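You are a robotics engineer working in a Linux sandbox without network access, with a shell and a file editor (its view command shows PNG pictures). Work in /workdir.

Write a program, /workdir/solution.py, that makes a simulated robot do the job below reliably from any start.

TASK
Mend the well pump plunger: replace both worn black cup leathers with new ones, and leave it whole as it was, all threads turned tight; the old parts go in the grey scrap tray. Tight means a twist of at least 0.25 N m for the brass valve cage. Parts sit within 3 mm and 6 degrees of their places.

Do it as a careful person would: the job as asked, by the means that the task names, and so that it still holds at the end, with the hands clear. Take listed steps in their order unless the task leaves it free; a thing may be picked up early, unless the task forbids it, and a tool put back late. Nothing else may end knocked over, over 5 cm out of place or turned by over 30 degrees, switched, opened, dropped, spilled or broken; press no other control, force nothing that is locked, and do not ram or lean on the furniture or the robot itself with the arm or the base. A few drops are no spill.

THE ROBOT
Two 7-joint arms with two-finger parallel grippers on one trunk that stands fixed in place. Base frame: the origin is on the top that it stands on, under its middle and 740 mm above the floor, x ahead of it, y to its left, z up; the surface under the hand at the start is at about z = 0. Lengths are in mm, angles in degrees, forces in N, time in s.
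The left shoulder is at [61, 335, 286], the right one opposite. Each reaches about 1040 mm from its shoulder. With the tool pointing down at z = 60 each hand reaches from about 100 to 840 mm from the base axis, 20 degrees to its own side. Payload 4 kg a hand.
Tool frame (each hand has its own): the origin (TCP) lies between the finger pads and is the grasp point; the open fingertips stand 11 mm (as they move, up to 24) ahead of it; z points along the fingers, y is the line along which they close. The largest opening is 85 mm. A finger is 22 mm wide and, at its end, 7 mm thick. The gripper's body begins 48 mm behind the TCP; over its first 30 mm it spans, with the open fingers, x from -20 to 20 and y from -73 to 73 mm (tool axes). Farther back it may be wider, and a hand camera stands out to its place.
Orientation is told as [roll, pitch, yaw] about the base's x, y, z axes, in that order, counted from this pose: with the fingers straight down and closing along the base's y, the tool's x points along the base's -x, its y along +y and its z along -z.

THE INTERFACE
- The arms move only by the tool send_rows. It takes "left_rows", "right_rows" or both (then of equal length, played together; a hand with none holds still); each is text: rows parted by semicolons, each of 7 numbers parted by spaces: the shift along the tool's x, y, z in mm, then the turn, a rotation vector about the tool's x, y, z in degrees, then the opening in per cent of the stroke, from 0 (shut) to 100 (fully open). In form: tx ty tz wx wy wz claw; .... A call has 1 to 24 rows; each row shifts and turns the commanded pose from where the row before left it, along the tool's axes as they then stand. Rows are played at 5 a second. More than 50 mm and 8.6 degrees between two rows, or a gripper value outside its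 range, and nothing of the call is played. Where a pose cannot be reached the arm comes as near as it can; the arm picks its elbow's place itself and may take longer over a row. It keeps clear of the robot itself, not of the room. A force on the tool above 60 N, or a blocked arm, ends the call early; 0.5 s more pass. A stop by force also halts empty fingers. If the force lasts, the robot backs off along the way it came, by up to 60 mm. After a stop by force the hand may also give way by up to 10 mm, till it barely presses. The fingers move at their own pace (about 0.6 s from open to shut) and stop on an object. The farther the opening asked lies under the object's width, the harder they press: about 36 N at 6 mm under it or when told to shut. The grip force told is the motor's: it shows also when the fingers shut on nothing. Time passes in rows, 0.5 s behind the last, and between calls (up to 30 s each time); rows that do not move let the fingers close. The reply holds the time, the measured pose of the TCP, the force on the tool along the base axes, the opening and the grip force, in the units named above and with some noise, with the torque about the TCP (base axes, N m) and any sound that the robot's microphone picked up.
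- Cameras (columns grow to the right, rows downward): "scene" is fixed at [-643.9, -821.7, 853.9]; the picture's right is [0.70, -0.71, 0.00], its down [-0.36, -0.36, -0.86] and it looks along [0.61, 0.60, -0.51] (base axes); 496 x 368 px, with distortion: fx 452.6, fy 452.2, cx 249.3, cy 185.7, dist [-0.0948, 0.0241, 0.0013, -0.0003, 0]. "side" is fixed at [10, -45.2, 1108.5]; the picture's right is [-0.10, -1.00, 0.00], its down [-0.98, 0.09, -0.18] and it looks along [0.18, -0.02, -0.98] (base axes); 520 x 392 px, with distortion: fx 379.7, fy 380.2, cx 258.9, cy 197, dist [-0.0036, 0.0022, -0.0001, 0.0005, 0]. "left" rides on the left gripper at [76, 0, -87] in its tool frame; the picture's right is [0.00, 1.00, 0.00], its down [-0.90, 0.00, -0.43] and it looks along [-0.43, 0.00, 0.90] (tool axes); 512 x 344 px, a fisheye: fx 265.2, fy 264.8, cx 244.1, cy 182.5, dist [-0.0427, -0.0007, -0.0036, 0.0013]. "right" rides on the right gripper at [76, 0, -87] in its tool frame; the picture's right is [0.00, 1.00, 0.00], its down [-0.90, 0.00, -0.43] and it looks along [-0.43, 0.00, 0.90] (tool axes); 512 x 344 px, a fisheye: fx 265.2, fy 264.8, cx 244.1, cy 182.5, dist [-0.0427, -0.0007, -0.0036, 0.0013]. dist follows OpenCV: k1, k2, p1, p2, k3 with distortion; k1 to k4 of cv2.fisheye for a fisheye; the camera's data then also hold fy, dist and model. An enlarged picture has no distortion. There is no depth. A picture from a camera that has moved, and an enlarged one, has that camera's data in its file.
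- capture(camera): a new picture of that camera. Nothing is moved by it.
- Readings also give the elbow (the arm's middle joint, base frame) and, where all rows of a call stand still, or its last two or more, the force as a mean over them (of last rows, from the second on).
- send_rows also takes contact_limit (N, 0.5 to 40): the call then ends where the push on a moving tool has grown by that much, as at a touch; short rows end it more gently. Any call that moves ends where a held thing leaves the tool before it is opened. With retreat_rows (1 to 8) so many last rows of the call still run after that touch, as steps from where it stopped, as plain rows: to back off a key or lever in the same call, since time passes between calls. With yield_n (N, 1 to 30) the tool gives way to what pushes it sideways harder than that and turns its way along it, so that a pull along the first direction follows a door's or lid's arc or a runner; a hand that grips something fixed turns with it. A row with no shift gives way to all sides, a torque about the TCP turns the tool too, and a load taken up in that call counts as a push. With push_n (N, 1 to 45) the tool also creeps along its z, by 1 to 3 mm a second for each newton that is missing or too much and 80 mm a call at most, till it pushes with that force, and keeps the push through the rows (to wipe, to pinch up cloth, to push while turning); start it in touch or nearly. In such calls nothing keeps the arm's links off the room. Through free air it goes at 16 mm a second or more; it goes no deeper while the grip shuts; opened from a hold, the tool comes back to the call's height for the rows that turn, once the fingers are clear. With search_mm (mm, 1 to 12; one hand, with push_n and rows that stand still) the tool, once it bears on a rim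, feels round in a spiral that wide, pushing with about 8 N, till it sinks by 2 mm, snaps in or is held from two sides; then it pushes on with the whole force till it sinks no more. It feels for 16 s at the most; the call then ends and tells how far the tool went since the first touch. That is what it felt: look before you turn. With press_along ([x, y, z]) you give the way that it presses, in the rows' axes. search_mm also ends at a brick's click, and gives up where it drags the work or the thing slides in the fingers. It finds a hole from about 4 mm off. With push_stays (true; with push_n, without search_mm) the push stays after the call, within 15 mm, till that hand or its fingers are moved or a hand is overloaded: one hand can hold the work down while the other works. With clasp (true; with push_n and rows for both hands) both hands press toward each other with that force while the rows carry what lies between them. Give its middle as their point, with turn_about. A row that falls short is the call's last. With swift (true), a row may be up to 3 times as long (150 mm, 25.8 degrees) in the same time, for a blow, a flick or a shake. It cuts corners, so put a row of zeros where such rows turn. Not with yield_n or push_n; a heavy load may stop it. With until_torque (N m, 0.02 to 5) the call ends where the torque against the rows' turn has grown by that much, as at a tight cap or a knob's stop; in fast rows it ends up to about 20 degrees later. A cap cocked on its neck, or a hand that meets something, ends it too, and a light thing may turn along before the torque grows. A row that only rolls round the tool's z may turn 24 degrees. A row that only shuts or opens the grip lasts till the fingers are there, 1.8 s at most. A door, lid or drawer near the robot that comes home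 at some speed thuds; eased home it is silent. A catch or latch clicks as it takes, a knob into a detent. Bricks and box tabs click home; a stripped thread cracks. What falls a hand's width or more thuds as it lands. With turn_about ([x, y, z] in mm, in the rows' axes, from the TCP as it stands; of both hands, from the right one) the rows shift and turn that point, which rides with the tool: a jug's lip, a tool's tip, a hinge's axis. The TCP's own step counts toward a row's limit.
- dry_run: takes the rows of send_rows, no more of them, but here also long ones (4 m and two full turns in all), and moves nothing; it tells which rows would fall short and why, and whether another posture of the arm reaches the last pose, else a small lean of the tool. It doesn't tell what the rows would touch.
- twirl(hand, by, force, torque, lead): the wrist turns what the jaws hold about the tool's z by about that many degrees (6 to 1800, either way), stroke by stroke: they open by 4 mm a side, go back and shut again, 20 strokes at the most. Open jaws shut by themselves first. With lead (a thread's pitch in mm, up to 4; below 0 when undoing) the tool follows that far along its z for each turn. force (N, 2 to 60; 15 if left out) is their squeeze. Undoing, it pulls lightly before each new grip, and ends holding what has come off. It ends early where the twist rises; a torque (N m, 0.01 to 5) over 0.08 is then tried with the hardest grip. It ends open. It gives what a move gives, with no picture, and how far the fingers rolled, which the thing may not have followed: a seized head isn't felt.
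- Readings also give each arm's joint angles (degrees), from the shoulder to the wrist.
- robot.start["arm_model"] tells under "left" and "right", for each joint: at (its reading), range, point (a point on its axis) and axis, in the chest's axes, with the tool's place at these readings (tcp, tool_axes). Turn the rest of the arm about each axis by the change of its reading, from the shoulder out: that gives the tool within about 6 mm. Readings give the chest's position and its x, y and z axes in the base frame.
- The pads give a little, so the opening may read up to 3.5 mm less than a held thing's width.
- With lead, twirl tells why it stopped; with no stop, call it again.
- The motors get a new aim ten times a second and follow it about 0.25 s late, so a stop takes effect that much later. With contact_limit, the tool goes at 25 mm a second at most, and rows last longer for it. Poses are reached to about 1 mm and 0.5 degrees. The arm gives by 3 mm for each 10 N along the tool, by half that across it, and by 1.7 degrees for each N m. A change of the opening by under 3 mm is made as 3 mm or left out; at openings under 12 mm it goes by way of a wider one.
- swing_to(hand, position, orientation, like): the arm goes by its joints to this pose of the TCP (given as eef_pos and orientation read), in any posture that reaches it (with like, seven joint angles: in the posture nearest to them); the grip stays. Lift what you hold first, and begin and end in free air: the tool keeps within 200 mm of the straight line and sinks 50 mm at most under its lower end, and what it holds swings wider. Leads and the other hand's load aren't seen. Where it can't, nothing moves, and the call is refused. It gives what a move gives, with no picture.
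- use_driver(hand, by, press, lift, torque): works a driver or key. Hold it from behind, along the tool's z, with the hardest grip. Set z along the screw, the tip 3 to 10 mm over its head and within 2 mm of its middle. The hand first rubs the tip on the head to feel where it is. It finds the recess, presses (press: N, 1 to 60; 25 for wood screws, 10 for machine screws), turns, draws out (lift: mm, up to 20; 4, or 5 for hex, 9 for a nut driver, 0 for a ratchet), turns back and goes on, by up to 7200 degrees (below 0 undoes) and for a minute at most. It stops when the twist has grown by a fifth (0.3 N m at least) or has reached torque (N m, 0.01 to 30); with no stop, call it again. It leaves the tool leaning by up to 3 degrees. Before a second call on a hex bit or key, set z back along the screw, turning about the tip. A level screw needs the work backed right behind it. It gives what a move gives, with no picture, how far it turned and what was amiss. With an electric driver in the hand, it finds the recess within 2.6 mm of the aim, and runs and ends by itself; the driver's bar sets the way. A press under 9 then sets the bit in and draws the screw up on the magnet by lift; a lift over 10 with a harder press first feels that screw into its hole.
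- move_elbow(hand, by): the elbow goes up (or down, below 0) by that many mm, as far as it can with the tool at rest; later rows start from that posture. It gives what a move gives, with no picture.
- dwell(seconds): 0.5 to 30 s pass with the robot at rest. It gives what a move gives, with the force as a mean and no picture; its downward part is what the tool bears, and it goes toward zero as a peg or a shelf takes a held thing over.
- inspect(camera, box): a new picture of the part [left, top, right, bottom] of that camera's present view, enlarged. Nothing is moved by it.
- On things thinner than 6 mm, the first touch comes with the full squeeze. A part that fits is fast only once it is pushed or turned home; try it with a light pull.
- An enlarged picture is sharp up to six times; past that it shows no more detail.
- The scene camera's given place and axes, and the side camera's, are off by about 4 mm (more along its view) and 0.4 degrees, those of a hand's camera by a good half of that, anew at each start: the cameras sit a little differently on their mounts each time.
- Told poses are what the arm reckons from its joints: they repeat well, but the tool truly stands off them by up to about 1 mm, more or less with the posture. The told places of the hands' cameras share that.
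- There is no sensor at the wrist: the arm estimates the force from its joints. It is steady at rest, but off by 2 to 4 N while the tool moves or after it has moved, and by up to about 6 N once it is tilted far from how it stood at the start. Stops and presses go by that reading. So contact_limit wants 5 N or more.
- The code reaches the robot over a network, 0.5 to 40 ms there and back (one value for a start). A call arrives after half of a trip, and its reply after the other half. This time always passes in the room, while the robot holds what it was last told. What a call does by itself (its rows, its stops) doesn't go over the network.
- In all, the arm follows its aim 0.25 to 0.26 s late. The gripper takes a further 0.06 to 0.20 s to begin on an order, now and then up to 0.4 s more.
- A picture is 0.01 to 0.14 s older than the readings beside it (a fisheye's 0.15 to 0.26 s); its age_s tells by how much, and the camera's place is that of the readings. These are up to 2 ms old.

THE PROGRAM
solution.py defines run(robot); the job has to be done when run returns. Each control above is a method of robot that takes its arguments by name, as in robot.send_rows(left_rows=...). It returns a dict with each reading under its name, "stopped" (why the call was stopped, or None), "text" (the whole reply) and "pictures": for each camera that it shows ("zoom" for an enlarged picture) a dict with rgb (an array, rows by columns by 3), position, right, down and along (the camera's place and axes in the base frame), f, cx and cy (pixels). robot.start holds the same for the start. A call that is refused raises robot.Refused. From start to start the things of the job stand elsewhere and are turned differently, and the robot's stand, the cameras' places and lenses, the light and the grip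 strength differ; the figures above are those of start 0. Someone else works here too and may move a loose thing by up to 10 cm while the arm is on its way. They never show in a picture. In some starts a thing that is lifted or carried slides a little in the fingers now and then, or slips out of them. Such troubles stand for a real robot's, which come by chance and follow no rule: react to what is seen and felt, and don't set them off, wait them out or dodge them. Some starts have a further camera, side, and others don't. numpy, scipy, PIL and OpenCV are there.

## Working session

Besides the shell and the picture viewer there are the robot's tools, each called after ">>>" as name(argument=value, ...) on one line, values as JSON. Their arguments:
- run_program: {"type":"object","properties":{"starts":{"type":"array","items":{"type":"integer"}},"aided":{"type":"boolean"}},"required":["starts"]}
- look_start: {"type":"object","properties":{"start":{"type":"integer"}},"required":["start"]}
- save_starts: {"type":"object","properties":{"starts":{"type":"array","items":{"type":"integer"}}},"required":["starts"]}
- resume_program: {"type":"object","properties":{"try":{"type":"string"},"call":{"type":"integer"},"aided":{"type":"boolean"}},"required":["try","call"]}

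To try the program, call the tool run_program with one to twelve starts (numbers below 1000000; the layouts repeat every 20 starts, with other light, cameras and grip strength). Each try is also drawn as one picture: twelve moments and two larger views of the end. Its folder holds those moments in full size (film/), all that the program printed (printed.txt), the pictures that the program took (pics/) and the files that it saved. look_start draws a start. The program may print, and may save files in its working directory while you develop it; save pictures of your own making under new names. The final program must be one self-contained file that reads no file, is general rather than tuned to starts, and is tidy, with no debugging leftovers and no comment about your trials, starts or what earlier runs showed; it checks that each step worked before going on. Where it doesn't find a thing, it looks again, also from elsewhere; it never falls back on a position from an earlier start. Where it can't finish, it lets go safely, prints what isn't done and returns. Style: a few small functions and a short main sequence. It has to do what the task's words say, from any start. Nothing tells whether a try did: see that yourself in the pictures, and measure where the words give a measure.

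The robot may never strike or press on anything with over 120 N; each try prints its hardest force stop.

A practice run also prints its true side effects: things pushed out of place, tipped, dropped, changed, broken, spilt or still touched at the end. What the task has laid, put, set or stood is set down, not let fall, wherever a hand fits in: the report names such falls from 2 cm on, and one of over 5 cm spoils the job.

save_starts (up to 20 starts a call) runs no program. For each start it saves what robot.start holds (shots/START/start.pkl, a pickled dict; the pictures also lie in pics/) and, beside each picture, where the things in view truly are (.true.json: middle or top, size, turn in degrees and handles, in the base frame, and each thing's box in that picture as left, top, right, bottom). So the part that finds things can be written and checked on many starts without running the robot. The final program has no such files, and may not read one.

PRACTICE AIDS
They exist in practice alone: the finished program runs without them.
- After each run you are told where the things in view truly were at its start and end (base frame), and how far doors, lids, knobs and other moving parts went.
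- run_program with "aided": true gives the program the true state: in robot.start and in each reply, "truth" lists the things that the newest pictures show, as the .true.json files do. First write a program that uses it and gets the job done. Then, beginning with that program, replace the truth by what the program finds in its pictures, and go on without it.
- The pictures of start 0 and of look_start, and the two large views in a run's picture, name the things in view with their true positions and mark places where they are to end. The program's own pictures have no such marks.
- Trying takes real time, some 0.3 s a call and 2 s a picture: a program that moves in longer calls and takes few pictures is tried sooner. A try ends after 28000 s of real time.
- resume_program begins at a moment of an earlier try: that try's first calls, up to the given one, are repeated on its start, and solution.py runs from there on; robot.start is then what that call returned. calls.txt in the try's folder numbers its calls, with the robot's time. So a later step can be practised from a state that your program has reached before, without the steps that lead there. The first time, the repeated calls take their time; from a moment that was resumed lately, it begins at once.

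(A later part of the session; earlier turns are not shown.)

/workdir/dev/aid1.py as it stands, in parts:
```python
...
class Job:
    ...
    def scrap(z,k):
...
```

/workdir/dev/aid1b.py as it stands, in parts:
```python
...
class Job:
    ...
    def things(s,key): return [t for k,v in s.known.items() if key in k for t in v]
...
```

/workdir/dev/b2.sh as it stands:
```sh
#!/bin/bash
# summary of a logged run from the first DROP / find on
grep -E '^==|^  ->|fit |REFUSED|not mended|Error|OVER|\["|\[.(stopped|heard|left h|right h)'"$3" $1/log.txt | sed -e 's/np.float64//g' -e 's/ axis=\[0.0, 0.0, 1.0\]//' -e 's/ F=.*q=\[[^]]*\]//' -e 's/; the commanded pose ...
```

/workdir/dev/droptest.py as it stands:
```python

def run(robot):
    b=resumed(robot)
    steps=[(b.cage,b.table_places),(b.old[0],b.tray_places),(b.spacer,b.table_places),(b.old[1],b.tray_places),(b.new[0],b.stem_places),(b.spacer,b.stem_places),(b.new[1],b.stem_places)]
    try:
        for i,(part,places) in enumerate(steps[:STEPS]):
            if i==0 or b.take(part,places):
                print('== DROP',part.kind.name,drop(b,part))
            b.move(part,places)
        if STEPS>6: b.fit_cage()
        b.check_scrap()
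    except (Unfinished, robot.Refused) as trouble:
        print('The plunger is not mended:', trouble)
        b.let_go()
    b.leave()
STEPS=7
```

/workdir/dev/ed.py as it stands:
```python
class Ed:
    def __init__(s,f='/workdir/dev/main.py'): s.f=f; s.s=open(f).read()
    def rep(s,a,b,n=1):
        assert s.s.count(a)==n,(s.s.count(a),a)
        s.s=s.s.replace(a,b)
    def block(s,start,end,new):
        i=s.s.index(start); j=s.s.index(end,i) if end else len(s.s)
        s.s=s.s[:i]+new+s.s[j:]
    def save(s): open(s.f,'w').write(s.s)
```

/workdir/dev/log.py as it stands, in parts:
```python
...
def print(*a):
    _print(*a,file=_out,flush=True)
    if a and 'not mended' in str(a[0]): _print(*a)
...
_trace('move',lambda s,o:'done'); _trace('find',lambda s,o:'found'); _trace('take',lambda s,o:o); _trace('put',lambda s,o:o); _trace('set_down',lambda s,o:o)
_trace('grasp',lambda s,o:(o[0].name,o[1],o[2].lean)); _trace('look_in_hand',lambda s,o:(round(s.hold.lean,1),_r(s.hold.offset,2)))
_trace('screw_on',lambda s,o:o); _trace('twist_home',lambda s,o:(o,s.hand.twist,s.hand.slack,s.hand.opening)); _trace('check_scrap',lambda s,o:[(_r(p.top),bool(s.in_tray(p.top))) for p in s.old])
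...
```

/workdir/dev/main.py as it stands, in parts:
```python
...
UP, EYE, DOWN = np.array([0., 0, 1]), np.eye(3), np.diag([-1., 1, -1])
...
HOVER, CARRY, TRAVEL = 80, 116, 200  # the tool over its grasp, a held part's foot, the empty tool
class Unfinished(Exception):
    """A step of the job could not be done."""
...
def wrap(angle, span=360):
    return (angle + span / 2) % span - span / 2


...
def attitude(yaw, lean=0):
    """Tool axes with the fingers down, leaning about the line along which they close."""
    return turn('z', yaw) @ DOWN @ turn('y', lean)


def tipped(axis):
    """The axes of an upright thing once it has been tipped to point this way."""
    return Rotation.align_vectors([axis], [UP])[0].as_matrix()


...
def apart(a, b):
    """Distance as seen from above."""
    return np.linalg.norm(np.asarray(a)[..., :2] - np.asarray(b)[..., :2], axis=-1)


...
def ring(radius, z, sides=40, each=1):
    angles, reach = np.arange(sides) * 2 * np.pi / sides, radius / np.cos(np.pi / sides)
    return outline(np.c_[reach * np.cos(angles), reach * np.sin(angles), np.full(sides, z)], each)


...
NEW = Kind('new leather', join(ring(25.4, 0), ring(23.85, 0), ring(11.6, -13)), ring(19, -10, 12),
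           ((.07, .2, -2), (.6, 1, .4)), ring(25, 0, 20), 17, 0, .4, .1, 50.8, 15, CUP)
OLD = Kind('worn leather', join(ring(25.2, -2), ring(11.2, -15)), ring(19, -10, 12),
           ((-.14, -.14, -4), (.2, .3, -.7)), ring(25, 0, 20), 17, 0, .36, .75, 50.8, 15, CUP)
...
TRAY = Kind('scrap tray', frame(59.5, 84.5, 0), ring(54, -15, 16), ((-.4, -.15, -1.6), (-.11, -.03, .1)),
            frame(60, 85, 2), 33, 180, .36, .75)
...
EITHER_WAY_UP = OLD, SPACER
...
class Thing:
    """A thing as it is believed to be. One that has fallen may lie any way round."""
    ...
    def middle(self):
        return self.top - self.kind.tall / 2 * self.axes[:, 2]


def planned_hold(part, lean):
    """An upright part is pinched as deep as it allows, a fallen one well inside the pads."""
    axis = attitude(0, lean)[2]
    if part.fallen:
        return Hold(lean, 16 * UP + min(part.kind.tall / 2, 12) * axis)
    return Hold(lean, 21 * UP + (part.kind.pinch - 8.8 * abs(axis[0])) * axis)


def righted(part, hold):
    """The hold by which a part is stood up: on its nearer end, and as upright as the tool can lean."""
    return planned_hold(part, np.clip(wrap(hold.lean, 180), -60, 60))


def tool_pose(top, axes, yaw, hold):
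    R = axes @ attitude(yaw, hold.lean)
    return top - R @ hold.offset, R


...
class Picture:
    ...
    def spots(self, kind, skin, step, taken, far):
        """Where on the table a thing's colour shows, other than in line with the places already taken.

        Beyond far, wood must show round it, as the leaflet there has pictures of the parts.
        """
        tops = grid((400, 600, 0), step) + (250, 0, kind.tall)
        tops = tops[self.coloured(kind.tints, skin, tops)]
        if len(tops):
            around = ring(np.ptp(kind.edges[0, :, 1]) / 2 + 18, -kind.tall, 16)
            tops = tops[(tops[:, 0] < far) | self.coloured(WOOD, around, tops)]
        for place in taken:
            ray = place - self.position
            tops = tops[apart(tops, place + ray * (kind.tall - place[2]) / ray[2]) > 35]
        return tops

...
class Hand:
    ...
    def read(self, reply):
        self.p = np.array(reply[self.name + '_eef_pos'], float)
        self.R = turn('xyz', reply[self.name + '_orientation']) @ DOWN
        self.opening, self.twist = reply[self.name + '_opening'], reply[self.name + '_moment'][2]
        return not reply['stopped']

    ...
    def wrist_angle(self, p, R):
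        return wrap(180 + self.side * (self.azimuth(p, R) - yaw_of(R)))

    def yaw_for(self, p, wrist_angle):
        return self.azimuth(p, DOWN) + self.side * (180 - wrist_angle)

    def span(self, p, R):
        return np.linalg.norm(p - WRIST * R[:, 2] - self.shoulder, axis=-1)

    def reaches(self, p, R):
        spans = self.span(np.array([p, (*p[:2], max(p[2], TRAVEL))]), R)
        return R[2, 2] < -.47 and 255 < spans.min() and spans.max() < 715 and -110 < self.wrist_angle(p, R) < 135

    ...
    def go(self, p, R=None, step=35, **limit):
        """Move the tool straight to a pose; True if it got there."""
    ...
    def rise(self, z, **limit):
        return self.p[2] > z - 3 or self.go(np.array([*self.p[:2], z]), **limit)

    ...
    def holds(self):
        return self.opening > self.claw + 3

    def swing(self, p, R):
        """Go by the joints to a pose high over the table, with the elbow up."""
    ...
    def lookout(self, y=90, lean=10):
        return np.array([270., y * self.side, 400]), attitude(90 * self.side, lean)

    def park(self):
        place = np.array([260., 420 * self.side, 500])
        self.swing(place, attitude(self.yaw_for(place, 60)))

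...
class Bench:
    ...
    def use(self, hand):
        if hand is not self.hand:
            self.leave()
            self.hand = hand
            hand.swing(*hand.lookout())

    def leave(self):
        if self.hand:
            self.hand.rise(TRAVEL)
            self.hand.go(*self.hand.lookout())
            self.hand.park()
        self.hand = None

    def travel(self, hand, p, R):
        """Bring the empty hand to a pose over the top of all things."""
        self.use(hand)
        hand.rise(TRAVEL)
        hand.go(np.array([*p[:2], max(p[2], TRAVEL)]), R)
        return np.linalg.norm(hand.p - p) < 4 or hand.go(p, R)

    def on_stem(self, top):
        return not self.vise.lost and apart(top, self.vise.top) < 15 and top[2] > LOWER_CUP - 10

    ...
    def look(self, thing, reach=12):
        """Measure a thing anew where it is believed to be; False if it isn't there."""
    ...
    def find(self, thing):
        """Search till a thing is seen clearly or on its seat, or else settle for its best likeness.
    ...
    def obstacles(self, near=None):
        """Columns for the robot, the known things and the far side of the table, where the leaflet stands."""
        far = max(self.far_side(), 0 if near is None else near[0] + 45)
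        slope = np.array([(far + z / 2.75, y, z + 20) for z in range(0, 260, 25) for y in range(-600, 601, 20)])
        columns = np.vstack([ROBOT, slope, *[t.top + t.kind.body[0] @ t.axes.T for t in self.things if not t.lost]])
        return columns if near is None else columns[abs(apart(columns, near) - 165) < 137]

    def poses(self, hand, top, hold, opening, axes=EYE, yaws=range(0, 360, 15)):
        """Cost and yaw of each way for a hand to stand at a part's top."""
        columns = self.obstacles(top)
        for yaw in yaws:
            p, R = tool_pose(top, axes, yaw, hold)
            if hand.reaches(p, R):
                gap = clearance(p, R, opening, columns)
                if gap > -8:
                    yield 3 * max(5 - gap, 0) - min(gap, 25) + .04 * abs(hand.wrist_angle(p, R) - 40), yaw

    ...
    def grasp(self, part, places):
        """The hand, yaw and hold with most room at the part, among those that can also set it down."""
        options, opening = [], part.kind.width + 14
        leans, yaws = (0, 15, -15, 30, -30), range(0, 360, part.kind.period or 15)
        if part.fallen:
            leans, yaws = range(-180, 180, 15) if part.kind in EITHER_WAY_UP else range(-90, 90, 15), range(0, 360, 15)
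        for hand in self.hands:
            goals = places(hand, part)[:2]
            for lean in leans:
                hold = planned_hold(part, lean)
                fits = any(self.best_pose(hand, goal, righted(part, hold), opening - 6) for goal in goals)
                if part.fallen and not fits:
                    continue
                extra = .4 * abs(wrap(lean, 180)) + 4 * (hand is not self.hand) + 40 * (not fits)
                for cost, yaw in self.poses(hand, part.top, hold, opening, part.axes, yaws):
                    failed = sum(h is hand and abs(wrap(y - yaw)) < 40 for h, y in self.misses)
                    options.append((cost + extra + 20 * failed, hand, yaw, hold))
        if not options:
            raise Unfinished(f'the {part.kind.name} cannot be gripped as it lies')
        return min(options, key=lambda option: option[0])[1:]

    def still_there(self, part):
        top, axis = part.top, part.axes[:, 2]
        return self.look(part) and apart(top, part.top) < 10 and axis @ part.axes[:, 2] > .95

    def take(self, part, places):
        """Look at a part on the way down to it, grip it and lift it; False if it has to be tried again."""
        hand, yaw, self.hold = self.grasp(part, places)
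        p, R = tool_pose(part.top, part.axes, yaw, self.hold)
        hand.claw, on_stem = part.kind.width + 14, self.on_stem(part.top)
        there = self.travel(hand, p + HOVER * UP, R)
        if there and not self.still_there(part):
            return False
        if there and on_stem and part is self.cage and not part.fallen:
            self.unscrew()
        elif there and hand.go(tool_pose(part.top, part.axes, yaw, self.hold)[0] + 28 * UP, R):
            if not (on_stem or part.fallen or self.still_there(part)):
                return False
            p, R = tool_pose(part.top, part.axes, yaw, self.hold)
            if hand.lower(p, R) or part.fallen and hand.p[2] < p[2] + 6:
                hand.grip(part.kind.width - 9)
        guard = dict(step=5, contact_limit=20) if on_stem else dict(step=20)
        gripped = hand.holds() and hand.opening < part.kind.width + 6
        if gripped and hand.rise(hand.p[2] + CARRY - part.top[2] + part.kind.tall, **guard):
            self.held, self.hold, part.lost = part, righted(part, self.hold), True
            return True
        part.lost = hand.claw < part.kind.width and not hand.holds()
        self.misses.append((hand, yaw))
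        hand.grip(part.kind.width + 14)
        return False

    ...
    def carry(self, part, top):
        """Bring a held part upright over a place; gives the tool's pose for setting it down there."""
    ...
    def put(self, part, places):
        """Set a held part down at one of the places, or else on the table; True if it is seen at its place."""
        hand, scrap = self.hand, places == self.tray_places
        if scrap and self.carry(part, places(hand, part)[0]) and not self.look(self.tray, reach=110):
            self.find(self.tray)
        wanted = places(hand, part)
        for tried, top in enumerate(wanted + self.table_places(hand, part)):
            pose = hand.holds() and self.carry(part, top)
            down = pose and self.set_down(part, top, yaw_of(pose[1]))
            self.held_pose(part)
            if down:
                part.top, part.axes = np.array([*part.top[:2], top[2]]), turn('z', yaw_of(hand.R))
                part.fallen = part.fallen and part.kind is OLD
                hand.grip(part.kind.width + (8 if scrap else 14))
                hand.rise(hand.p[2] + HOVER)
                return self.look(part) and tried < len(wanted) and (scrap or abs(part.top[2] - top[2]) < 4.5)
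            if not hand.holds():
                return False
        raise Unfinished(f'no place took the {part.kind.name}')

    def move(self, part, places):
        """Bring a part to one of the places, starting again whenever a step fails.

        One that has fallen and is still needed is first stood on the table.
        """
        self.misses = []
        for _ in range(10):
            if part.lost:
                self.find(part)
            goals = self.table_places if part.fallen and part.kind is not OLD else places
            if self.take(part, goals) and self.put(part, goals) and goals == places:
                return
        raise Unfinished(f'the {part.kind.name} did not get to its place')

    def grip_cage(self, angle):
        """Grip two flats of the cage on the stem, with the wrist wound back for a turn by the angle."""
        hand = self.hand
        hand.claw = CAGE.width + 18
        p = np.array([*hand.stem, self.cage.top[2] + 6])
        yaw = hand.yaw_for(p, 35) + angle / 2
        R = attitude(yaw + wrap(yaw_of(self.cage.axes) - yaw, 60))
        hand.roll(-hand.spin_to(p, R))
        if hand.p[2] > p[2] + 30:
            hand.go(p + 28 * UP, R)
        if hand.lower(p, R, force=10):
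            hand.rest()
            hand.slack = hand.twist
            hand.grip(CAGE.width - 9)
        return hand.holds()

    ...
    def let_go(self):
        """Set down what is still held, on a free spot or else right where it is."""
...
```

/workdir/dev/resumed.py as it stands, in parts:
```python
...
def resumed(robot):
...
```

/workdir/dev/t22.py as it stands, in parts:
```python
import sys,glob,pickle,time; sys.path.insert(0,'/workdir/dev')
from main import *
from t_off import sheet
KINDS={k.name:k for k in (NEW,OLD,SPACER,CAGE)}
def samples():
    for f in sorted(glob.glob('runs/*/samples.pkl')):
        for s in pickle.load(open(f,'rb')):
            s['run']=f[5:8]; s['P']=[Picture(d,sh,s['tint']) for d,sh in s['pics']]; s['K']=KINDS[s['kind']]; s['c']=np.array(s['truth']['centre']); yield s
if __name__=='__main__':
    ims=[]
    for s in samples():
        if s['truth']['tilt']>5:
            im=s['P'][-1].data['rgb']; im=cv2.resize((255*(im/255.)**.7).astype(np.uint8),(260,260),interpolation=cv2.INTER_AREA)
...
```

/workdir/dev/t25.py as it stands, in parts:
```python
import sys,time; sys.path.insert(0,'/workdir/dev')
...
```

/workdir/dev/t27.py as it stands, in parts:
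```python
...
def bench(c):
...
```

```bash
cd /workdir && cat > dev/e12.py <<'EOF'
from ed import Ed
e=Ed()
e.rep('''        for place in taken:
            ray = place - self.position
            tops = tops[apart(tops, place + ray * (kind.tall - place[2]) / ray[2]) > 35]
''','''        for place in taken:
            ray = place - self.position
            tops = tops[apart(tops, place + ray * (kind.tall + skin[0, 0, 2] - place[2]) / ray[2]) > 35]
''')
e.rep('''        if scrap and self.carry(part, places(hand, part)[0]) and not self.look(self.tray, reach=110):
            self.find(self.tray)
''','''        if scrap and self.carry(part, places(hand, part)[0]):
            self.look(self.tray, reach=110)
            if self.tray.score < TRAY.least + .08:
                self.find(self.tray)
''')
e.rep('''        columns = self.obstacles(top)
        for yaw in yaws:''','''        columns = np.vstack([self.obstacles(top), ring(65, 750, 20)[0] + hand.shoulder * (1, -1, 0)])
        for yaw in yaws:''')
e.rep('''        """Cost and yaw of each way for a hand to stand at a part's top."""''','''        """Cost and yaw of each way for a hand to stand at a part's top, with the other arm parked upright."""''')
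e.rep('''        """Bring the empty hand to a pose over the top of all things."""
        self.use(hand)
        hand.rise(TRAVEL)
        hand.go(np.array([*p[:2], max(p[2], TRAVEL)]), R)
        return np.linalg.norm(hand.p - p) < 4 or hand.go(p, R)
''','''        """Bring a hand to a pose over the top of all things; where it falls short, it draws back."""
        self.use(hand)
        hand.rise(TRAVEL)
        if hand.go(np.array([*p[:2], max(p[2], TRAVEL)]), R) and (p[2] >= TRAVEL or hand.go(p, R)):
            return True
        hand.withdraw()
        return False
''')
e.rep('''        if self.hand:
            self.hand.rise(TRAVEL)
            self.hand.go(*self.hand.lookout())
            self.hand.park()
''','''        if self.hand:
            self.hand.withdraw()
            self.hand.park()
''')
e.rep('''    def park(self):''','''    def withdraw(self):
        self.rise(TRAVEL)
        self.go(*self.lookout())

    def park(self):''')
e.rep('''                    failed = sum(h is hand and abs(wrap(y - yaw)) < 40 for h, y in self.misses)
                    options.append((cost + extra + 20 * failed, hand, yaw, hold))
        if not options:
            raise Unfinished(f'the {part.kind.name} cannot be gripped as it lies')
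        return min(options, key=lambda option: option[0])[1:]
''','''                    failed = sum(20 if abs(wrap(y - yaw)) < 40 else 5 for h, y in self.misses if h is hand)
                    options.append((cost + extra + failed, hand, yaw, hold))
        if options:
            return min(options, key=lambda option: option[0])[1:]
''')
e.rep('''    def take(self, part, places):
        """Look at a part on the way down to it, grip it and lift it; False if it has to be tried again."""
        hand, yaw, self.hold = self.grasp(part, places)
''','''    def take(self, part, hand, yaw, hold):
        """Look at a part on the way down to it, grip it and lift it; False if it has to be tried again."""
        self.hold = hold
''')
e.block('''    def move(self, part, places):''','''    def grip_cage''','''    def move(self, part, places):
        """Bring a part to one of the places, starting again whenever a step fails.

        One that has fallen, or defies the usual grips, is first stood on a free spot, unless it is scrap.
        """
        self.misses = []
        for _ in range(12):
            if part.lost:
                self.find(part)
            goals = self.table_places if part.fallen and part.kind is not OLD else places
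            grasp = self.grasp(part, goals)
            if grasp and self.take(part, *grasp):
                self.misses = []
                if self.put(part, goals) and goals == places:
                    return
            elif (not grasp or len(self.misses) > 2) and not self.on_stem(part.top):
                part.fallen = True
        raise Unfinished(f'the {part.kind.name} did not get to its place')

''')
e.save()
EOF
cd dev && python e12.py && cd .. && sed -n '/def take/,/def held_pose/p' dev/main.py
```

```text
    def take(self, part, hand, yaw, hold):
        """Look at a part on the way down to it, grip it and lift it; False if it has to be tried again."""
        self.hold = hold
        p, R = tool_pose(part.top, part.axes, yaw, self.hold)
        hand.claw, on_stem = part.kind.width + 14, self.on_stem(part.top)
        there = self.travel(hand, p + HOVER * UP, R)
        if there and not self.still_there(part):
            return False
        if there and on_stem and part is self.cage and not part.fallen:
            self.unscrew()
        elif there and hand.go(tool_pose(part.top, part.axes, yaw, self.hold)[0] + 28 * UP, R):
            if not (on_stem or part.fallen or self.still_there(part)):
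                return False
            p, R = tool_pose(part.top, part.axes, yaw, self.hold)
            if hand.lower(p, R) or part.fallen and hand.p[2] < p[2] + 6:
                hand.grip(part.kind.width - 9)
        guard = dict(step=5, contact_limit=20) if on_stem else dict(step=20)
        gripped = hand.holds() and hand.opening < part.kind.width + 6
        if gripped and hand.rise(hand.p[2] + CARRY - part.top[2] + part.kind.tall, **guard):
            self.held, self.hold, part.lost = part, righted(part, self.hold), True
            return True
        part.lost = hand.claw < part.kind.width and not hand.holds()
        self.misses.append((hand, yaw))
        hand.grip(part.kind.width + 14)
        return False

    def held_pose(self, part):
```

```bash
cd /workdir && grep -c "out of reach" runs/01[23]_*/log.txt | tr '\n' ' '; grep -h "out of reach" runs/01[23]_*/log.txt | cut -c1-260 | head; cat > dev/e13.py <<'EOF'
from ed import Ed
e=Ed()
e.rep('''def tipped(axis):
    """The axes of an upright thing once it has been tipped to point this way."""
    return Rotation.align_vectors([axis], [UP])[0].as_matrix()
''','''def tipped(way, axes=EYE):
    """Axes tipped by the least turn that makes their z point this way."""
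    return Rotation.align_vectors([way], [axes[:, 2]])[0].as_matrix() @ axes
''')
e.rep('''        return 0 if afloat else score, Thing(part.kind, seen.middle() + part.kind.tall / 2 * axis, tipped(axis))
''','''        top = seen.middle() + part.kind.tall / 2 * axis
        return 0 if afloat else score, Thing(part.kind, top, tipped(axis, part.axes))
''')
e.rep('''            self.travel(hand, above, attitude(hand.yaw_for(above, wrist_angle)))
''','''            if not self.travel(hand, above, attitude(hand.yaw_for(above, wrist_angle))):
                continue
''')
e.block("        self.hold = hold\n","        if there and on_stem and part is self.cage",'''        p, R = tool_pose(part.top, part.axes, yaw, hold)
        self.hold, hand.claw, on_stem = hold, part.kind.width + 14, self.on_stem(part.top)
        there = self.travel(hand, p + HOVER * UP, R)
        if there and not self.still_there(part):
            return False
''')
e.rep('''hand.go(tool_pose(part.top, part.axes, yaw, self.hold)[0] + 28 * UP, R)''','''hand.go(tool_pose(part.top, part.axes, yaw, hold)[0] + 28 * UP, R)''')
e.rep('''            p, R = tool_pose(part.top, part.axes, yaw, self.hold)
''','''            p, R = tool_pose(part.top, part.axes, yaw, hold)
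''')
e.rep("righted(part, self.hold), True","righted(part, hold), True")
e.save()
EOF
cd dev && python e13.py && cd .. && python - <<'EOF'
s=open('dev/droptest.py').read()
s=s.replace("if i==0 or b.take(part,places):","g=i and b.grasp(part,places)\n            if i==0 or g and b.take(part,*g):")
open('dev/droptest.py','w').write(s)
s=open('dev/log.py').read()
s=s.replace("lambda s,o:(o[0].name,o[1],o[2].lean)","lambda s,o:o and (o[0].name,o[1],o[2].lean)")
open('dev/log.py','w').write(s)
EOF
cat > dev/t29.py <<'EOF'
# where on the table can an upright part be gripped at all?
import sys,time; sys.path.insert(0,'/workdir/dev')
from t27 import *
b=bench((210,0))
for h in b.hands: h.stem=np.array([210,0.])
for x in range(380,-60,-40):
    row=''
    for y in range(480,-200,-40):
        part=Thing(NEW,np.array([x,y,17.]),seat=65)
        g=b.grasp(part,b.stem_places)
        if g: row+=f' {g[0].name[0]}{abs(g[2].lean):<2d}'
        else:
            part.fallen=True; g=b.grasp(part,b.table_places)
            row+=f' {g[0].name[0].upper()}{abs(int(g[2].lean)):<2d}' if g else ' .  '
    print(f'{x:4d}',row,flush=True)
EOF
time python dev/t29.py
```

```text
runs/012_start41/log.txt:0 runs/012_start42/log.txt:0 runs/012_start43/log.txt:0 runs/012_start44/log.txt:0 runs/012_start45/log.txt:0 runs/012_start46/log.txt:0 runs/012_start47/log.txt:0 runs/012_start48/log.txt:0 runs/013_start44/log.txt:0 runs/013_start49/log.txt:0 runs/013_start50/log.txt:0 runs/013_start51/log.txt:0 runs/013_start52/log.txt:0 runs/013_start53/log.txt:0 runs/013_start54/log.txt:0 runs/013_start55/log.txt:0 runs/013_start56/log.txt:0 runs/013_start57/log.txt:0 runs/013_start58/log.txt:0 runs/013_start59/log.txt:0  380  l15 l15 l15 l15 r15 r15 r0  r0  r0  l0  l0  l0  l0  l0  l0  l0  l0 
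 340  l15 l15 l15 r30 r15 r0  r0  r0  l0  l0  l0  l0  l0  l0  l0  l0  l0 
 300  l15 l0  l30 r15 r15 r0  l0  l0  l0  l0  l0  r0  l15 l0  l0  l0  l0 
 260  l15 l15 l15 l15 l15 r0  r0  r0  l0  l0  l0  l15 l15 l15 l0  l0  l0 
 220  l15 l15 l15 r15 r0  r0  r0  r0  r0  r0  r30 l15 l0  l15 l30 l0  l0 
 180  l15 l30 l30 l30 l30 l30 r0  r0  r0  r0  r0  l15 l15 l15 l0  l0  l0 
 140  l30 l30 l30 r30 r30 l30 l30 r0  r0  r0  l0  l0  l0  l0  l0  l0  l0 
 100  l30 l30 L45 L45 L45 r30 l30 l30 r0  r0  r15 r15 l15 l15 l15 l0  l0 
  60  l30 l30 L45 .   .   r30 l30 l30 r0  r0  r15 r30 L60 l30 l15 l0  l0 
  20  l30 l30 L45 L45 L45 r30 l30 r15 r0  r0  r15 r30 .   l30 l15 l0  l0 
 -20  l30 l30 l30 r30 r30 l30 r15 r0  r0  r0  r15 r30 .   l30 l15 l0  l0 
real	0m20.769s
user	0m20.812s
sys	0m0.088s
```

```bash
cd /workdir && cat dev/main.py dev/resumed.py dev/droptest.py dev/log.py > solution.py; python -c "import solution"
```

```text
(no output)
```

>>> resume_program(try="013_start55", call=134, aided=true)

```text
start 55: the program ran to its end; ended at 311 s after 67 calls; force stops 0; side effects: none; picture: runs/038_start55/film.png
truly, at the start (base frame, mm): new tan cup leather middle [183.0, 257.0, 9.0], turned -108.0 degrees; bronze spacer middle [160.0, 50.0, 64.0], turned -90.0 degrees; new tan cup leather middle [8.0, 109.0, 9.0], turned 62.0 degrees; brass valve cage middle [160.0, 50.0, 109.0], turned -90.0 degrees; worn black cup leather middle [160.0, 50.0, 57.0], turned -90.0 degrees; worn black cup leather middle [160.0, 50.0, 84.0], turned -90.0 degrees; well scrap top [170.0, -200.0, 4.0], turned -90.0 degrees; pump cylinder middle [560.0, 500.0, 135.0], turned -90.0 degrees; pump plunger leaflet middle [480.0, 82.0, 133.0], turned -75.0 degrees;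 grey scrap tray middle [170.0, -200.0, 17.0], turned -90.0 degrees
truly, at the end (base frame, mm): new tan cup leather middle [183.0, 257.0, 9.0], turned -108.0 degrees; bronze spacer middle [160.0, 50.0, 64.0], turned -90.0 degrees; new tan cup leather middle [8.0, 109.0, 9.0], turned 62.0 degrees; brass valve cage middle [249.0, -49.0, 29.0], turned 60.0 degrees; worn black cup leather middle [160.0, 50.0, 57.0], turned -90.0 degrees; worn black cup leather middle [54.0, 48.0, 9.0], turned 174.0 degrees; well scrap top [170.0, -200.0, 4.0], turned -90.0 degrees
The plunger is not mended: the worn leather did not get to its place
```

>>> resume_program(try="013_start56", call=135, aided=true)

```text
start 56: the program ran to its end; ended at 946 s after 496 calls; force stops 0; side effects: none; picture: runs/039_start56/film.png
truly, at the start (base frame, mm): new tan cup leather middle [276.0, 34.0, 9.0], turned -126.0 degrees; bronze spacer middle [310.0, -100.0, 64.0], turned -90.0 degrees; new tan cup leather middle [312.0, 127.0, 9.0], turned -40.0 degrees; brass valve cage middle [310.0, -100.0, 109.0], turned -90.0 degrees; worn black cup leather middle [310.0, -100.0, 57.0], turned -90.0 degrees; worn black cup leather middle [310.0, -100.0, 84.0], turned -90.0 degrees; well scrap top [320.0, -350.0, 4.0], turned -90.0 degrees; pump plunger leaflet middle [571.0, -14.0, 133.0], turned -86.0 degrees; grey scrap tray middle [320.0, -350.0, 17.0], turned -90.0 degrees; pump cylinder middle [710.0, 350.0, 135.0], turned -90.0 degrees; tallow crock middle [700.0, -560.0, 36.0], turned -90.0 degrees
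truly, at the end (base frame, mm): new tan cup leather middle [309.0, -100.0, 57.0], turned -71.0 degrees; bronze spacer middle [310.0, -99.0, 64.0], turned 90.0 degrees; new tan cup leather middle [396.0, -94.0, 9.0], turned 172.0 degrees; brass valve cage middle [186.0, -69.0, 29.0], turned 77.0 degrees; worn black cup leather middle [323.0, -390.0, 13.0], turned -40.0 degrees; worn black cup leather middle [323.0, -315.0, 13.0], turned 163.0 degrees; well scrap top [320.0, -358.0, 4.0], turned -89.0 degrees
The plunger is not mended: the new leather did not get to its place
```

```bash
cd /workdir; dev/b2.sh runs/038_start55 150 '|TRUTH worn' | awk '/^ fit [^F]/ {if (match($0,/score=[0-9.]+/) && substr($0,RSTART+6,4)+0<0.36) next} {print}' | tail -32; echo ==========; dev/b2.sh runs/039_start56 150 '|TRUTH new' | awk '/^ fit [^F]/ {if (match($0,/score=[0-9.]+/) && substr($0,RSTART+6,4)+0<0.36) next} {print}' | grep -vE '^ fit [^F]|TRUTH|look_in_hand|set_down' | tail -100; grep 'TRUTH new' runs/039_start56/log.txt | tail -3
```

```text
 fit valve cage from [248.9, -56.4, 58.0] -> [249.1, -50.1, 58.0] yaw=-89.8 score=0.81
 -> put True
 -> move done
 -> grasp ('left', 75, 0)
 fit worn leather from [159.6, 48.5, 93.0] -> [159.6, 49.2, 93.8] yaw=-0.0 score=0.55
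 TRUTH worn black cup leather [([159.0, 50.0, 85.0], -90.0, 0)]
 TRUTH worn black cup leather [([160.0, 49.0, 124.0], -90.0, 0)]
 -> take True
 TRUTH worn black cup leather [([147.0, 5.0, 123.0], -90.0, 0)]
 TRUTH worn black cup leather [([57.0, 52.0, 18.0], 174.0, 16)]
 TRUTH worn black cup leather [([54.0, 48.0, 9.0], 174.0, 0)]
== DROP worn leather (46.4966834321911, 254.493323829674)
== move worn leather
== find worn leather
 fit worn leather from [55.0, 45.0, 17.0] -> [54.4, 44.4, 17.0] yaw=-0.0 score=0.42
 fit worn leather from [75.0, 427.5, 17.0] -> [76.2, 426.9, 17.0] yaw=-0.0 score=0.36
 fit worn leather from [54.4, 44.4, 17.0] -> [52.9, 46.6, 17.0] yaw=-0.0 score=0.41
 fit FALLEN worn leather from [388.1, 82.2, 22.0] -> [386.2, 75.4, -3.3] axis=[-0.96, -0.26, 0.02] score=0.65
 -> find found
 -> grasp None
 -> grasp None
 -> grasp None
 -> grasp None
 -> grasp None
 -> grasp None
 -> grasp None
 -> grasp None
 -> grasp None
 -> grasp None
 -> grasp None
 -> grasp None
The plunger is not mended: the worn leather did not get to its place
==========
 85 r go<lower<take                t=395.0 p=[451.2, -328.4, 28.5] o=[9.7, 21.9, -156.8] ["stopped in row 4: touch
 -> take True
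 -> put True
 -> move done
 -> grasp ('right', 270, 0)
 -> take True
== DROP worn leather (12.190428646972089, 194.71065161735297)
== move worn leather
== find worn leather
 -> find found
 -> grasp ('right', 330, 0)
 -> take True
 -> put True
 -> move done
 -> grasp ('right', 270, 0)
 -> take True
== DROP spacer (51.84718460043534, 256.7280154696347)
== move spacer
== find spacer
 -> find found
 -> grasp ('right', 180, 0)
 171 r go<lower<take                t=493.9 p=[297.2, -241.7, 53.4] o=[0.3, -0.1, 179.9] ["stopped in row 4: touch
 -> take False
 -> grasp ('left', 0, 0)
 185 l go<lower<take                t=517.5 p=[297.8, -247.8, 51.7] o=[-1.4, -0.2, -0.1] ["stopped in row 4: touch
 -> take False
 -> grasp ('left', 180, 0)
 196 l go<lower<take                t=532.1 p=[298.5, -247.7, 51.5] o=[1.4, 0.2, 179.8] ["stopped in row 5: touch
 -> take False
 -> grasp ('right', 270, 0)
 fit FALLEN spacer from [298.3, -242.8, 12.0] -> [297.4, -242.0, 13.1] axis=[0.01, 0.04, 1.0] score=0.95
 -> take True
 -> put True
 -> move done
 -> grasp ('right', 195, 0)
 -> take True
== DROP worn leather (30.070125502336666, 193.48219823498854)
== move worn leather
== find worn leather
 -> find found
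 -> grasp ('left', 120, -30)
 -> take True
 255 l go<carry<put                 t=620.9 p=[107.2, -128.6, 140.3] o=[0.1, -30.0, 90.9] ['left hand out of reach, approached as far as the arm can: 
 256 l go<carry<put                 t=621.6 p=[107.1, -128.5, 140.3] o=[0.2, -30.1, 90.8] ['left hand out of reach, approached as far as the arm can: 
 257 l go<carry<put                 t=622.3 p=[107.1, -128.5, 140.4] o=[0.2, -30.1, 90.8] ['left hand out of reach, approached as far as the arm can: 
 258 l go<carry<put                 t=623.0 p=[107.1, -128.5, 140.4] o=[0.2, -30.1, 90.8] ['left hand out of reach, approached as far as the arm can: 
 -> put False
 -> grasp ('right', 105, 0)
 -> take True
 -> put True
 -> move done
 -> grasp ('right', 300, 0)
 -> take True
== DROP new leather (31.1285038330156, 190.8930996014367)
== move new leather
== find new leather
 -> find found
 -> grasp ('right', 225, -30)
 -> take True
 -> put True
 -> move done
 -> grasp ('right', 0, 0)
 -> take True
== DROP spacer (14.203321926695347, 88.52443546006909)
== move spacer
== find spacer
 fit FALLEN spacer from [454.5, 559.5, 22.0] -> [461.0, 547.8, 10.9] axis=[-0.79, -0.06, 0.61] score=0.42
 fit FALLEN spacer from [66.7, 566.3, 22.0] -> [73.1, 580.7, 16.5] axis=[-0.47, 0.88, 0.0] score=0.51
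 fit FALLEN spacer from [173.4, 260.5, 22.0] -> [177.3, 260.2, 19.3] axis=[0.97, 0.25, 0.01] score=0.99
 -> find found
 -> grasp ('right', 210, 45)
 fit FALLEN spacer from [177.3, 260.2, 19.3] -> [176.2, 259.7, 19.5] axis=[0.97, 0.23, 0.01] score=0.86
 434 r go<rise<take                 t=868.9 p=[188.7, 259.5, 147.0] o=[-21.4, -42.2, -151.8] ['stopped in row 7: the held thing left the tool
 -> take False
== find spacer
 -> find found
 -> grasp ('right', 165, -15)
 -> take True
 -> put True
 -> move done
 -> grasp ('right', 285, 0)
 -> take True
== DROP new leather (38.468421528492485, 353.9742435996468)
== move new leather
== find new leather
 fit FALLEN new leather from [393.5, -91.1, 22.0] -> [395.5, -93.9, 11.3] axis=[0.01, 0.03, -1.0] score=0.94
 -> find found
 -> grasp None
 -> grasp None
 -> grasp None
 -> grasp None
 -> grasp None
 -> grasp None
 -> grasp None
 -> grasp None
 -> grasp None
 -> grasp None
 -> grasp None
 -> grasp None
The plunger is not mended: the new leather did not get to its place
        TRUTH new tan cup leather [([347.0, -104.0, 124.0], -55.0, 1)]
        TRUTH new tan cup leather [([397.0, -92.0, 15.0], 173.0, 169)]
        TRUTH new tan cup leather [([396.0, -94.0, 9.0], 172.0, 180)]
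```

```bash
cd /workdir && sed -n '/    def fit_fallen/,/    def spots/p' dev/main.py && cat > dev/e14.py <<'EOF'
from ed import Ed
e=Ed()
e.block('''        axis = seen.axes[:, 2] * (np.sign''','''    def spots''','''        axis = seen.axes[:, 2] * (np.sign(seen.axes[:, 2] @ part.axes[:, 2]) if part.kind in EITHER_WAY_UP else 1)
        seen = Thing(part.kind, seen.middle() + part.kind.tall / 2 * axis, tipped(axis, part.axes))
        lowest = min((seen.top + ring(radius, z)[0] @ seen.axes.T)[:, 2].min()
                     for radius, *ends in part.kind.drums for z in ends)
        return score * (lowest > -11 and (lowest < 15 or abs(axis[2]) < .95)), seen

''')
e.rep('''        What seems to lie flat in the air is a wider thing farther off.''','''        What seems to be sunk in the table, or to lie flat in the air, is a thing of another size.''')
e.rep('''def righted(part, hold):
    """The hold by which a part is stood up: on its nearer end, and as upright as the tool can lean."""
    return planned_hold(part, np.clip(wrap(hold.lean, 180), -60, 60))
''','''def righted(part, hold):
    """The hold by which a part is set down: as near upright as the tool can lean, so that it settles so."""
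    return planned_hold(part, np.clip(wrap(hold.lean, 180 if part.kind in EITHER_WAY_UP else 360), -60, 60))
''')
e.rep('''            leans, yaws = range(-180, 180, 15) if part.kind in EITHER_WAY_UP else range(-90, 90, 15), range(0, 360, 15)''',
'''            leans, yaws = range(-135, 136, 15), range(0, 360, 15)''')
e.rep('''.4 * abs(wrap(lean, 180))''','''.4 * abs(lean)''')
e.rep("            margin = 14\n","            margin = 24\n")
e.rep('''            if self.look(proof) and proof.score > best.score:
                best, best.score = guess, proof.score
''','''            doubt = .1 if guess.fallen else 0
            if self.look(proof) and proof.score - doubt > best.score:
                best, best.score = guess, proof.score - doubt
''')
e.save()
EOF
cd dev && python e14.py && cd .. && python dev/t25.py f | awk '$2==2' && cat > dev/t30.py <<'EOF'
import sys,time; sys.path.insert(0,'/workdir/dev')
from t27 import *
b=bench((210,0))
for h in b.hands: h.stem=np.array([210,0.])
for x,y in (296,6),(120,20),(210,120),(210,-110),(300,200),(350,-50):
    part=Thing(NEW,np.array([x,y,0.]),tipped(np.array([.01,.03,-1])),seat=65,fallen=True)
    t=time.process_time(); g=b.grasp(part,b.table_places); print(x,y,g and (g[0].name,g[1],g[2].lean),round(time.process_time()-t,1))
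EOF
python dev/t30.py
```

```text
    def fit_fallen(self, part):
        """Best score and pose of a part that lies any way round; in doubt it lies flat, or else as believed.

        What seems to lie flat in the air is a wider thing farther off.
        """
        def favour(axes):
            return .08 * axes[2, 2] ** 40 + .05 * axes[:, 2] @ part.axes[:, 2]

        ray = self.position - part.middle()
        middles = part.middle() + grid((15, 15, 20), (3, 3, 10)) @ tipped(ray).T
        field, rough = self.edge_field(1.7 * self.data['f'] / np.linalg.norm(ray)), []
        for axes in WAYS:
            kind = part.kind._replace(edges=drum_edges(part.kind.drums, ray @ axes), rough=.75)
            tops = middles + kind.tall / 2 * axes[:, 2]
            scores = self.scores(field, kind.edges @ axes.T, tops)
            rough.append((scores.max() + favour(axes), Thing(kind, tops[scores.argmax()], axes)))
        fits = [self.fit(guess, (3, 3, 6), (8, 8, 8), along=tipped(ray))
                for _, guess in sorted(rough, key=lambda fit: -fit[0])[:6]]
        score, seen = max(fits, key=lambda fit: fit[0] + favour(fit[1].axes))
        axis = seen.axes[:, 2] * (np.sign(seen.axes[:, 2] @ part.axes[:, 2]) if part.kind in EITHER_WAY_UP else 1)
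        afloat = abs(axis[2]) > .95 and seen.middle()[2] > part.kind.tall / 2 + 15
        top = seen.middle() + part.kind.tall / 2 * axis
        return 0 if afloat else score, Thing(part.kind, top, tipped(axis, part.axes))

    def spots(self, kind, skin, step, taken, far):
025 2 valve cage   tilt  98 ->  98 err [ 0.5  2.2 -4.9] score 0.58 cpu 8.5
025 2 worn leather tilt  35 ->  37 err [1.  0.8 1.1] score 0.54 cpu 4.6
025 2 spacer       tilt  29 ->  32 err [ 1.2 -0.3  2.4] score 0.91 cpu 4.9
026 2 valve cage   tilt  98 ->  94 err [ 0.7  4.1 -7.6] score 0.46 cpu 9.1
026 2 spacer       tilt  90 ->  88 err [-0.1 -0.3 -2. ] score 0.97 cpu 3.6
026 2 worn leather tilt  37 ->  36 err [-0.1 -1.1  2.4] score 0.86 cpu 4.3
027 2 valve cage   tilt  98 ->  98 err [ 0.2 -0.7 -0.6] score 0.76 cpu 9.2
027 2 spacer       tilt  90 ->  89 err [-0.1  0.7 -2.7] score 0.94 cpu 4.4
028 2 valve cage   tilt  90 ->  92 err [ 0.2 -0.4  1.6] score 0.59 cpu 9.4
028 2 spacer       tilt 180 ->   5 err [ 0.4 -1.5  4.4] score 0.84 cpu 4.9
028 2 worn leather tilt 180 ->   2 err [ 0.  -0.6  1.5] score 0.91 cpu 4.5
028 2 new leather  tilt 180 -> 178 err [ 0.4 -0.7  1.9] score 0.97 cpu 5.3
029 2 valve cage   tilt  96 ->  96 err [ 0.  -2.3 -0.2] score 0.64 cpu 9.1
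029 2 worn leather tilt  34 ->  17 err [-2.1 -4.9  2.1] score 0.00 cpu 5.1
030 2 valve cage   tilt  98 ->  99 err [ 0.2 -0.1  0.3] score 0.59 cpu 9.4
031 2 worn leather tilt  18 ->  18 err [ 0.9  0.1 -3.8] score 0.85 cpu 4.4
031 2 spacer       tilt 180 ->   1 err [-0.5 -1.2  1.7] score 0.90 cpu 4.8
031 2 worn leather tilt  13 ->  12 err [-1.3 -2.9  5.6] score 0.00 cpu 4.4
296 6 ('left', 45, 135) 0.3
120 20 ('left', 300, 135) 0.3
210 120 ('right', 240, 135) 0.2
210 -110 ('left', 45, 135) 0.3
300 200 ('left', 105, 135) 0.3
350 -50 ('left', 120, 135) 0.3
```

```bash
cd /workdir && sed -i 's/(lowest < 15 or abs(axis\[2\]) < .95)/(lowest < 15 or abs(axis[2]) < .98)/' dev/main.py && cat > dev/fliptest.py <<'EOF'

def run(robot):
    b=resumed(robot)
    try:
        b.put(b.cage,b.table_places)
        for part in b.new:
            part.fallen=True
            hold=planned_hold(part,-45)
            o=[(c,h,y) for h in b.hands for c,y in b.poses(h,part.top,hold,65)]
            c,h,y=min(o,key=lambda o:o[0]+10*(o[1] is not b.hand))
            if b.take(part,h,y,hold):
                b.hold=planned_hold(part,60)
                print('== FLIP',b.put(part,b.table_places))
            b.move(part,b.table_places)
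    except (Unfinished, robot.Refused) as trouble:
        print('The plunger is not mended:', trouble)
        b.let_go()
    b.leave()
EOF
cat dev/main.py dev/resumed.py dev/fliptest.py dev/log.py > solution.py; python -c "import solution"
```

```text
(no output)
```

>>> resume_program(try="013_start53", call=135, aided=true)

```text
start 53: the program ran to its end; ended at 248 s after 43 calls; force stops 0; side effects: none; picture: runs/040_start53/film.png
truly, at the start (base frame, mm): new tan cup leather middle [310.0, 138.0, 9.0], turned -146.0 degrees; bronze spacer middle [260.0, 0.0, 64.0], turned -90.0 degrees; new tan cup leather middle [169.0, 246.0, 9.0], turned 72.0 degrees; brass valve cage middle [260.0, 0.0, 109.0], turned -90.0 degrees; worn black cup leather middle [260.0, 0.0, 57.0], turned -90.0 degrees; worn black cup leather middle [260.0, 0.0, 84.0], turned -90.0 degrees; well scrap top [270.0, -250.0, 4.0], turned -90.0 degrees; pump plunger leaflet middle [515.0, -117.0, 133.0], turned -85.0 degrees; pump cylinder middle [660.0, 450.0, 135.0], turned -90.0 degrees; grey scrap tray middle [270.0, -250.0, 17.0], turned -90.0 degrees
truly, at the end (base frame, mm): new tan cup leather middle [376.0, 138.0, 9.0], turned 36.0 degrees; bronze spacer middle [260.0, 0.0, 64.0], turned -90.0 degrees; new tan cup leather middle [169.0, 246.0, 9.0], turned 72.0 degrees; brass valve cage middle [321.0, 225.0, 29.0], turned -150.0 degrees; worn black cup leather middle [260.0, 0.0, 57.0], turned -90.0 degrees; worn black cup leather middle [260.0, 0.0, 85.0], turned -90.0 degrees; well scrap top [270.0, -250.0, 4.0], turned -90.0 degrees
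The plunger is not mended: no place took the new leather
```

```bash
cd /workdir; tail -38 runs/040_start53/log.txt | sed -e 's/ M=\[[^]]*\]//' | cut -c1-250
```

```text
  26 l go<set_down<put              t=223.9 p=[321.5, 116.7, 119.3] o=[-0.6, 58.7, -166.6] F=[-0.3, -3.9, 1.0] w=48.7 q=[109, 46, 28, 139, 74, 39, -175] ["left hand out of reach, approached as far as the arm can: row 1 (row 1: the arm would meet the 
        TRUTH new tan cup leather [([339.0, 121.0, 109.0], -82.0, 103)]
  -> set_down False
  27 l go<rise<carry                t=224.6 p=[321.7, 116.5, 132.7] o=[0.2, 60.1, -164.5] F=[-2.1, -2.6, 1.1] w=48.7 q=[110, 44, 28, 138, 70, 42, -172] 
        TRUTH new tan cup leather [([339.0, 121.0, 123.0], -81.0, 104)]
  28 l go<carry<put                 t=225.3 p=[322.8, 109.0, 132.3] o=[0.0, 60.1, -168.6] F=[0.5, -0.9, 2.8] w=48.7 q=[113, 45, 31, 140, 76, 39, -175] ["left hand out of reach, approached as far as the arm can: row 1 (row 1: the arm would meet the ro
        TRUTH new tan cup leather [([340.0, 112.0, 122.0], -85.0, 104)]
  29 l go<carry<put                 t=226.0 p=[322.5, 117.0, 132.2] o=[0.2, 60.1, -164.9] F=[-1.8, -2.1, 1.8] w=48.7 q=[112, 45, 30, 139, 71, 40, -172] 
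        TRUTH new tan cup leather [([340.0, 121.0, 122.0], -81.0, 104)]
  30 l go<set_down<put              t=226.7 p=[322.0, 116.8, 127.9] o=[0.1, 60.0, -165.1] F=[-1.4, -2.2, 3.8] w=48.7 q=[111, 46, 30, 139, 71, 40, -172] ["left hand out of reach, approached as far as the arm can: row 1 (row 1: the arm would meet the r
        TRUTH new tan cup leather [([339.0, 121.0, 118.0], -81.0, 104)]
  -> set_down False
  31 l go<rise<carry                t=227.4 p=[322.0, 117.1, 132.6] o=[0.2, 60.0, -164.9] F=[-1.1, -4.7, 0.9] w=48.7 q=[112, 45, 30, 139, 71, 40, -171] 
        TRUTH new tan cup leather [([339.0, 122.0, 123.0], -81.0, 104)]
  32 l go<carry<put                 t=228.2 p=[322.7, 108.4, 132.5] o=[0.1, 60.0, -168.8] F=[0.0, -2.3, 2.6] w=48.7 q=[113, 45, 31, 140, 76, 39, -175] ["left hand out of reach, approached as far as the arm can: row 1 (row 1: the arm would meet the ro
        TRUTH new tan cup leather [([340.0, 112.0, 122.0], -85.0, 104)]
The plunger is not mended: no place took the new leather
  33 l go<carry<put                 t=228.9 p=[321.7, 117.3, 132.4] o=[0.2, 60.0, -165.2] F=[0.1, -1.4, 2.3] w=48.7 q=[112, 45, 32, 139, 71, 39, -171] 
        TRUTH new tan cup leather [([339.0, 121.0, 123.0], -81.0, 104)]
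  34 l go<set_down<put              t=229.7 p=[322.0, 117.3, 131.7] o=[0.1, 60.0, -165.3] F=[-0.7, -1.7, 0.9] w=48.7 q=[112, 45, 32, 139, 71, 39, -172] ["left hand out of reach, approached as far as the arm can: row 1 (row 1: the arm would meet the r
        TRUTH new tan cup leather [([339.0, 121.0, 122.0], -82.0, 104)]
  -> set_down False
  35 l go<carry<put                 t=230.4 p=[322.5, 115.3, 131.7] o=[0.1, 60.0, -166.5] F=[-0.9, -1.3, 2.6] w=48.7 q=[113, 45, 32, 140, 73, 39, -173] ["left hand out of reach, approached as far as the arm can: row 1 (row 1: the arm would meet the r
        TRUTH new tan cup leather [([340.0, 119.0, 122.0], -83.0, 104)]
  36 l go<carry<put                 t=231.1 p=[320.6, 115.7, 131.5] o=[0.0, 60.0, -165.1] F=[0.1, -1.0, 0.5] w=48.7 q=[112, 45, 31, 138, 70, 40, -170] 
        TRUTH new tan cup leather [([338.0, 120.0, 121.0], -81.0, 104)]
  37 l go<set_down<put              t=231.8 p=[321.7, 116.3, 130.2] o=[0.1, 60.0, -165.0] F=[0.2, -2.9, 0.2] w=48.7 q=[112, 45, 31, 139, 70, 39, -171] ["left hand out of reach, approached as far as the arm can: row 1 (row 1: the arm would meet the ro
        TRUTH new tan cup leather [([339.0, 121.0, 120.0], -81.0, 104)]
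  -> set_down False
  38 l go<carry<put                 t=232.5 p=[322.4, 108.5, 130.3] o=[0.1, 60.0, -168.5] F=[-1.4, -2.4, 0.2] w=48.7 q=[112, 45, 31, 140, 76, 39, -175] ["left hand out of reach, approached as far as the arm can: row 1 (row 1: the arm would meet the r
        TRUTH new tan cup leather [([340.0, 112.0, 120.0], -85.0, 104)]
  39 l go<lower<let_go              t=233.2 p=[322.5, 108.5, 130.2] o=[0.1, 60.0, -168.5] F=[-1.4, -2.3, 0.2] w=48.7 q=[112, 45, 31, 140, 76, 39, -175] ["left hand out of reach, approached as far as the arm can: row 1 (row 1: the arm would meet the r
  40 l grip<let_go                  t=234.1 p=[322.5, 108.5, 130.2] o=[0.1, 60.0, -168.5] F=[-1.4, -2.3, 0.3] w=64.8 q=[112, 45, 31, 140, 76, 39, -175] ['heard: thud']
        TRUTH new tan cup leather [([382.0, 108.0, 22.0], 30.0, 48)]
  41 l go<rise<withdraw             t=234.8 p=[322.5, 108.5, 130.2] o=[0.1, 60.0, -168.5] F=[-1.4, -2.3, 0.4] w=64.8 q=[112, 45, 31, 140, 76, 39, -175] ["left hand out of reach, approached as far as the arm can: row 1 (row 1: the arm would meet the r
        TRUTH new tan cup leather [([376.0, 138.0, 9.0], 36.0, 0)]
  42 l go<withdraw<leave            t=235.7 p=[318.8, 106.6, 149.3] o=[-0.6, 56.5, -176.1] F=[0.2, -1.1, 0.9] w=64.8 q=[113, 37, 33, 145, 86, 38, -175] ['left hand out of reach, approached as far as the arm can: row 2 (row 2: joint 4, 7 at its end (1
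  43 l swing<park<leave             t=248.3 p=[260.1, 420.3, 499.6] o=[0.1, -0.3, 142.9] F=[0.6, 0.6, -1.0] w=64.8 q=[-22, -10, 1, 80, 0, 110, 61] 
```

```bash
cd /workdir && cat > dev/e15.py <<'EOF'
from ed import Ed
e=Ed()
e.block('''    def reaches(self, p, R):''','''    def spin_to''','''    def reaches(self, p, R):
        """Whether a pose is within the arm's easy reach, which shrinks as the tool leans far over."""
        spans = self.span(np.array([p, (*p[:2], max(p[2], TRAVEL))]), R)
        over = max(np.degrees(np.arccos(np.clip(-R[2, 2], -1, 1))) - 30, 0)
        return (over < 32 and 255 + 5 * over < spans.min() and spans.max() < 715
                and -110 + 2 * over < self.wrist_angle(p, R) < 135 - over)

''')
e.rep('''        self.rise(TRAVEL)
        self.go(*self.lookout())
''','''        self.rise(TRAVEL)
        if not self.go(*self.lookout()):
            self.swing(*self.lookout())
''')
e.rep('''            if hand.rise(high) and hand.holds() and hand.go(np.array([*p[:2], high]), R, step=25):
                return pose
''','''            if hand.rise(high) and hand.holds() and hand.go(np.array([*p[:2], high]), R, step=25):
                return pose
            if hand.holds():
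                hand.withdraw()
''')
e.save()
EOF
cd dev && python e15.py && cd .. && python dev/t30.py && cat dev/main.py dev/resumed.py dev/fliptest.py dev/log.py > solution.py; python -c "import solution"
```

```text
296 6 None 0.2
120 20 None 0.3
210 120 None 0.3
210 -110 None 0.3
300 200 None 0.2
350 -50 None 0.3
```

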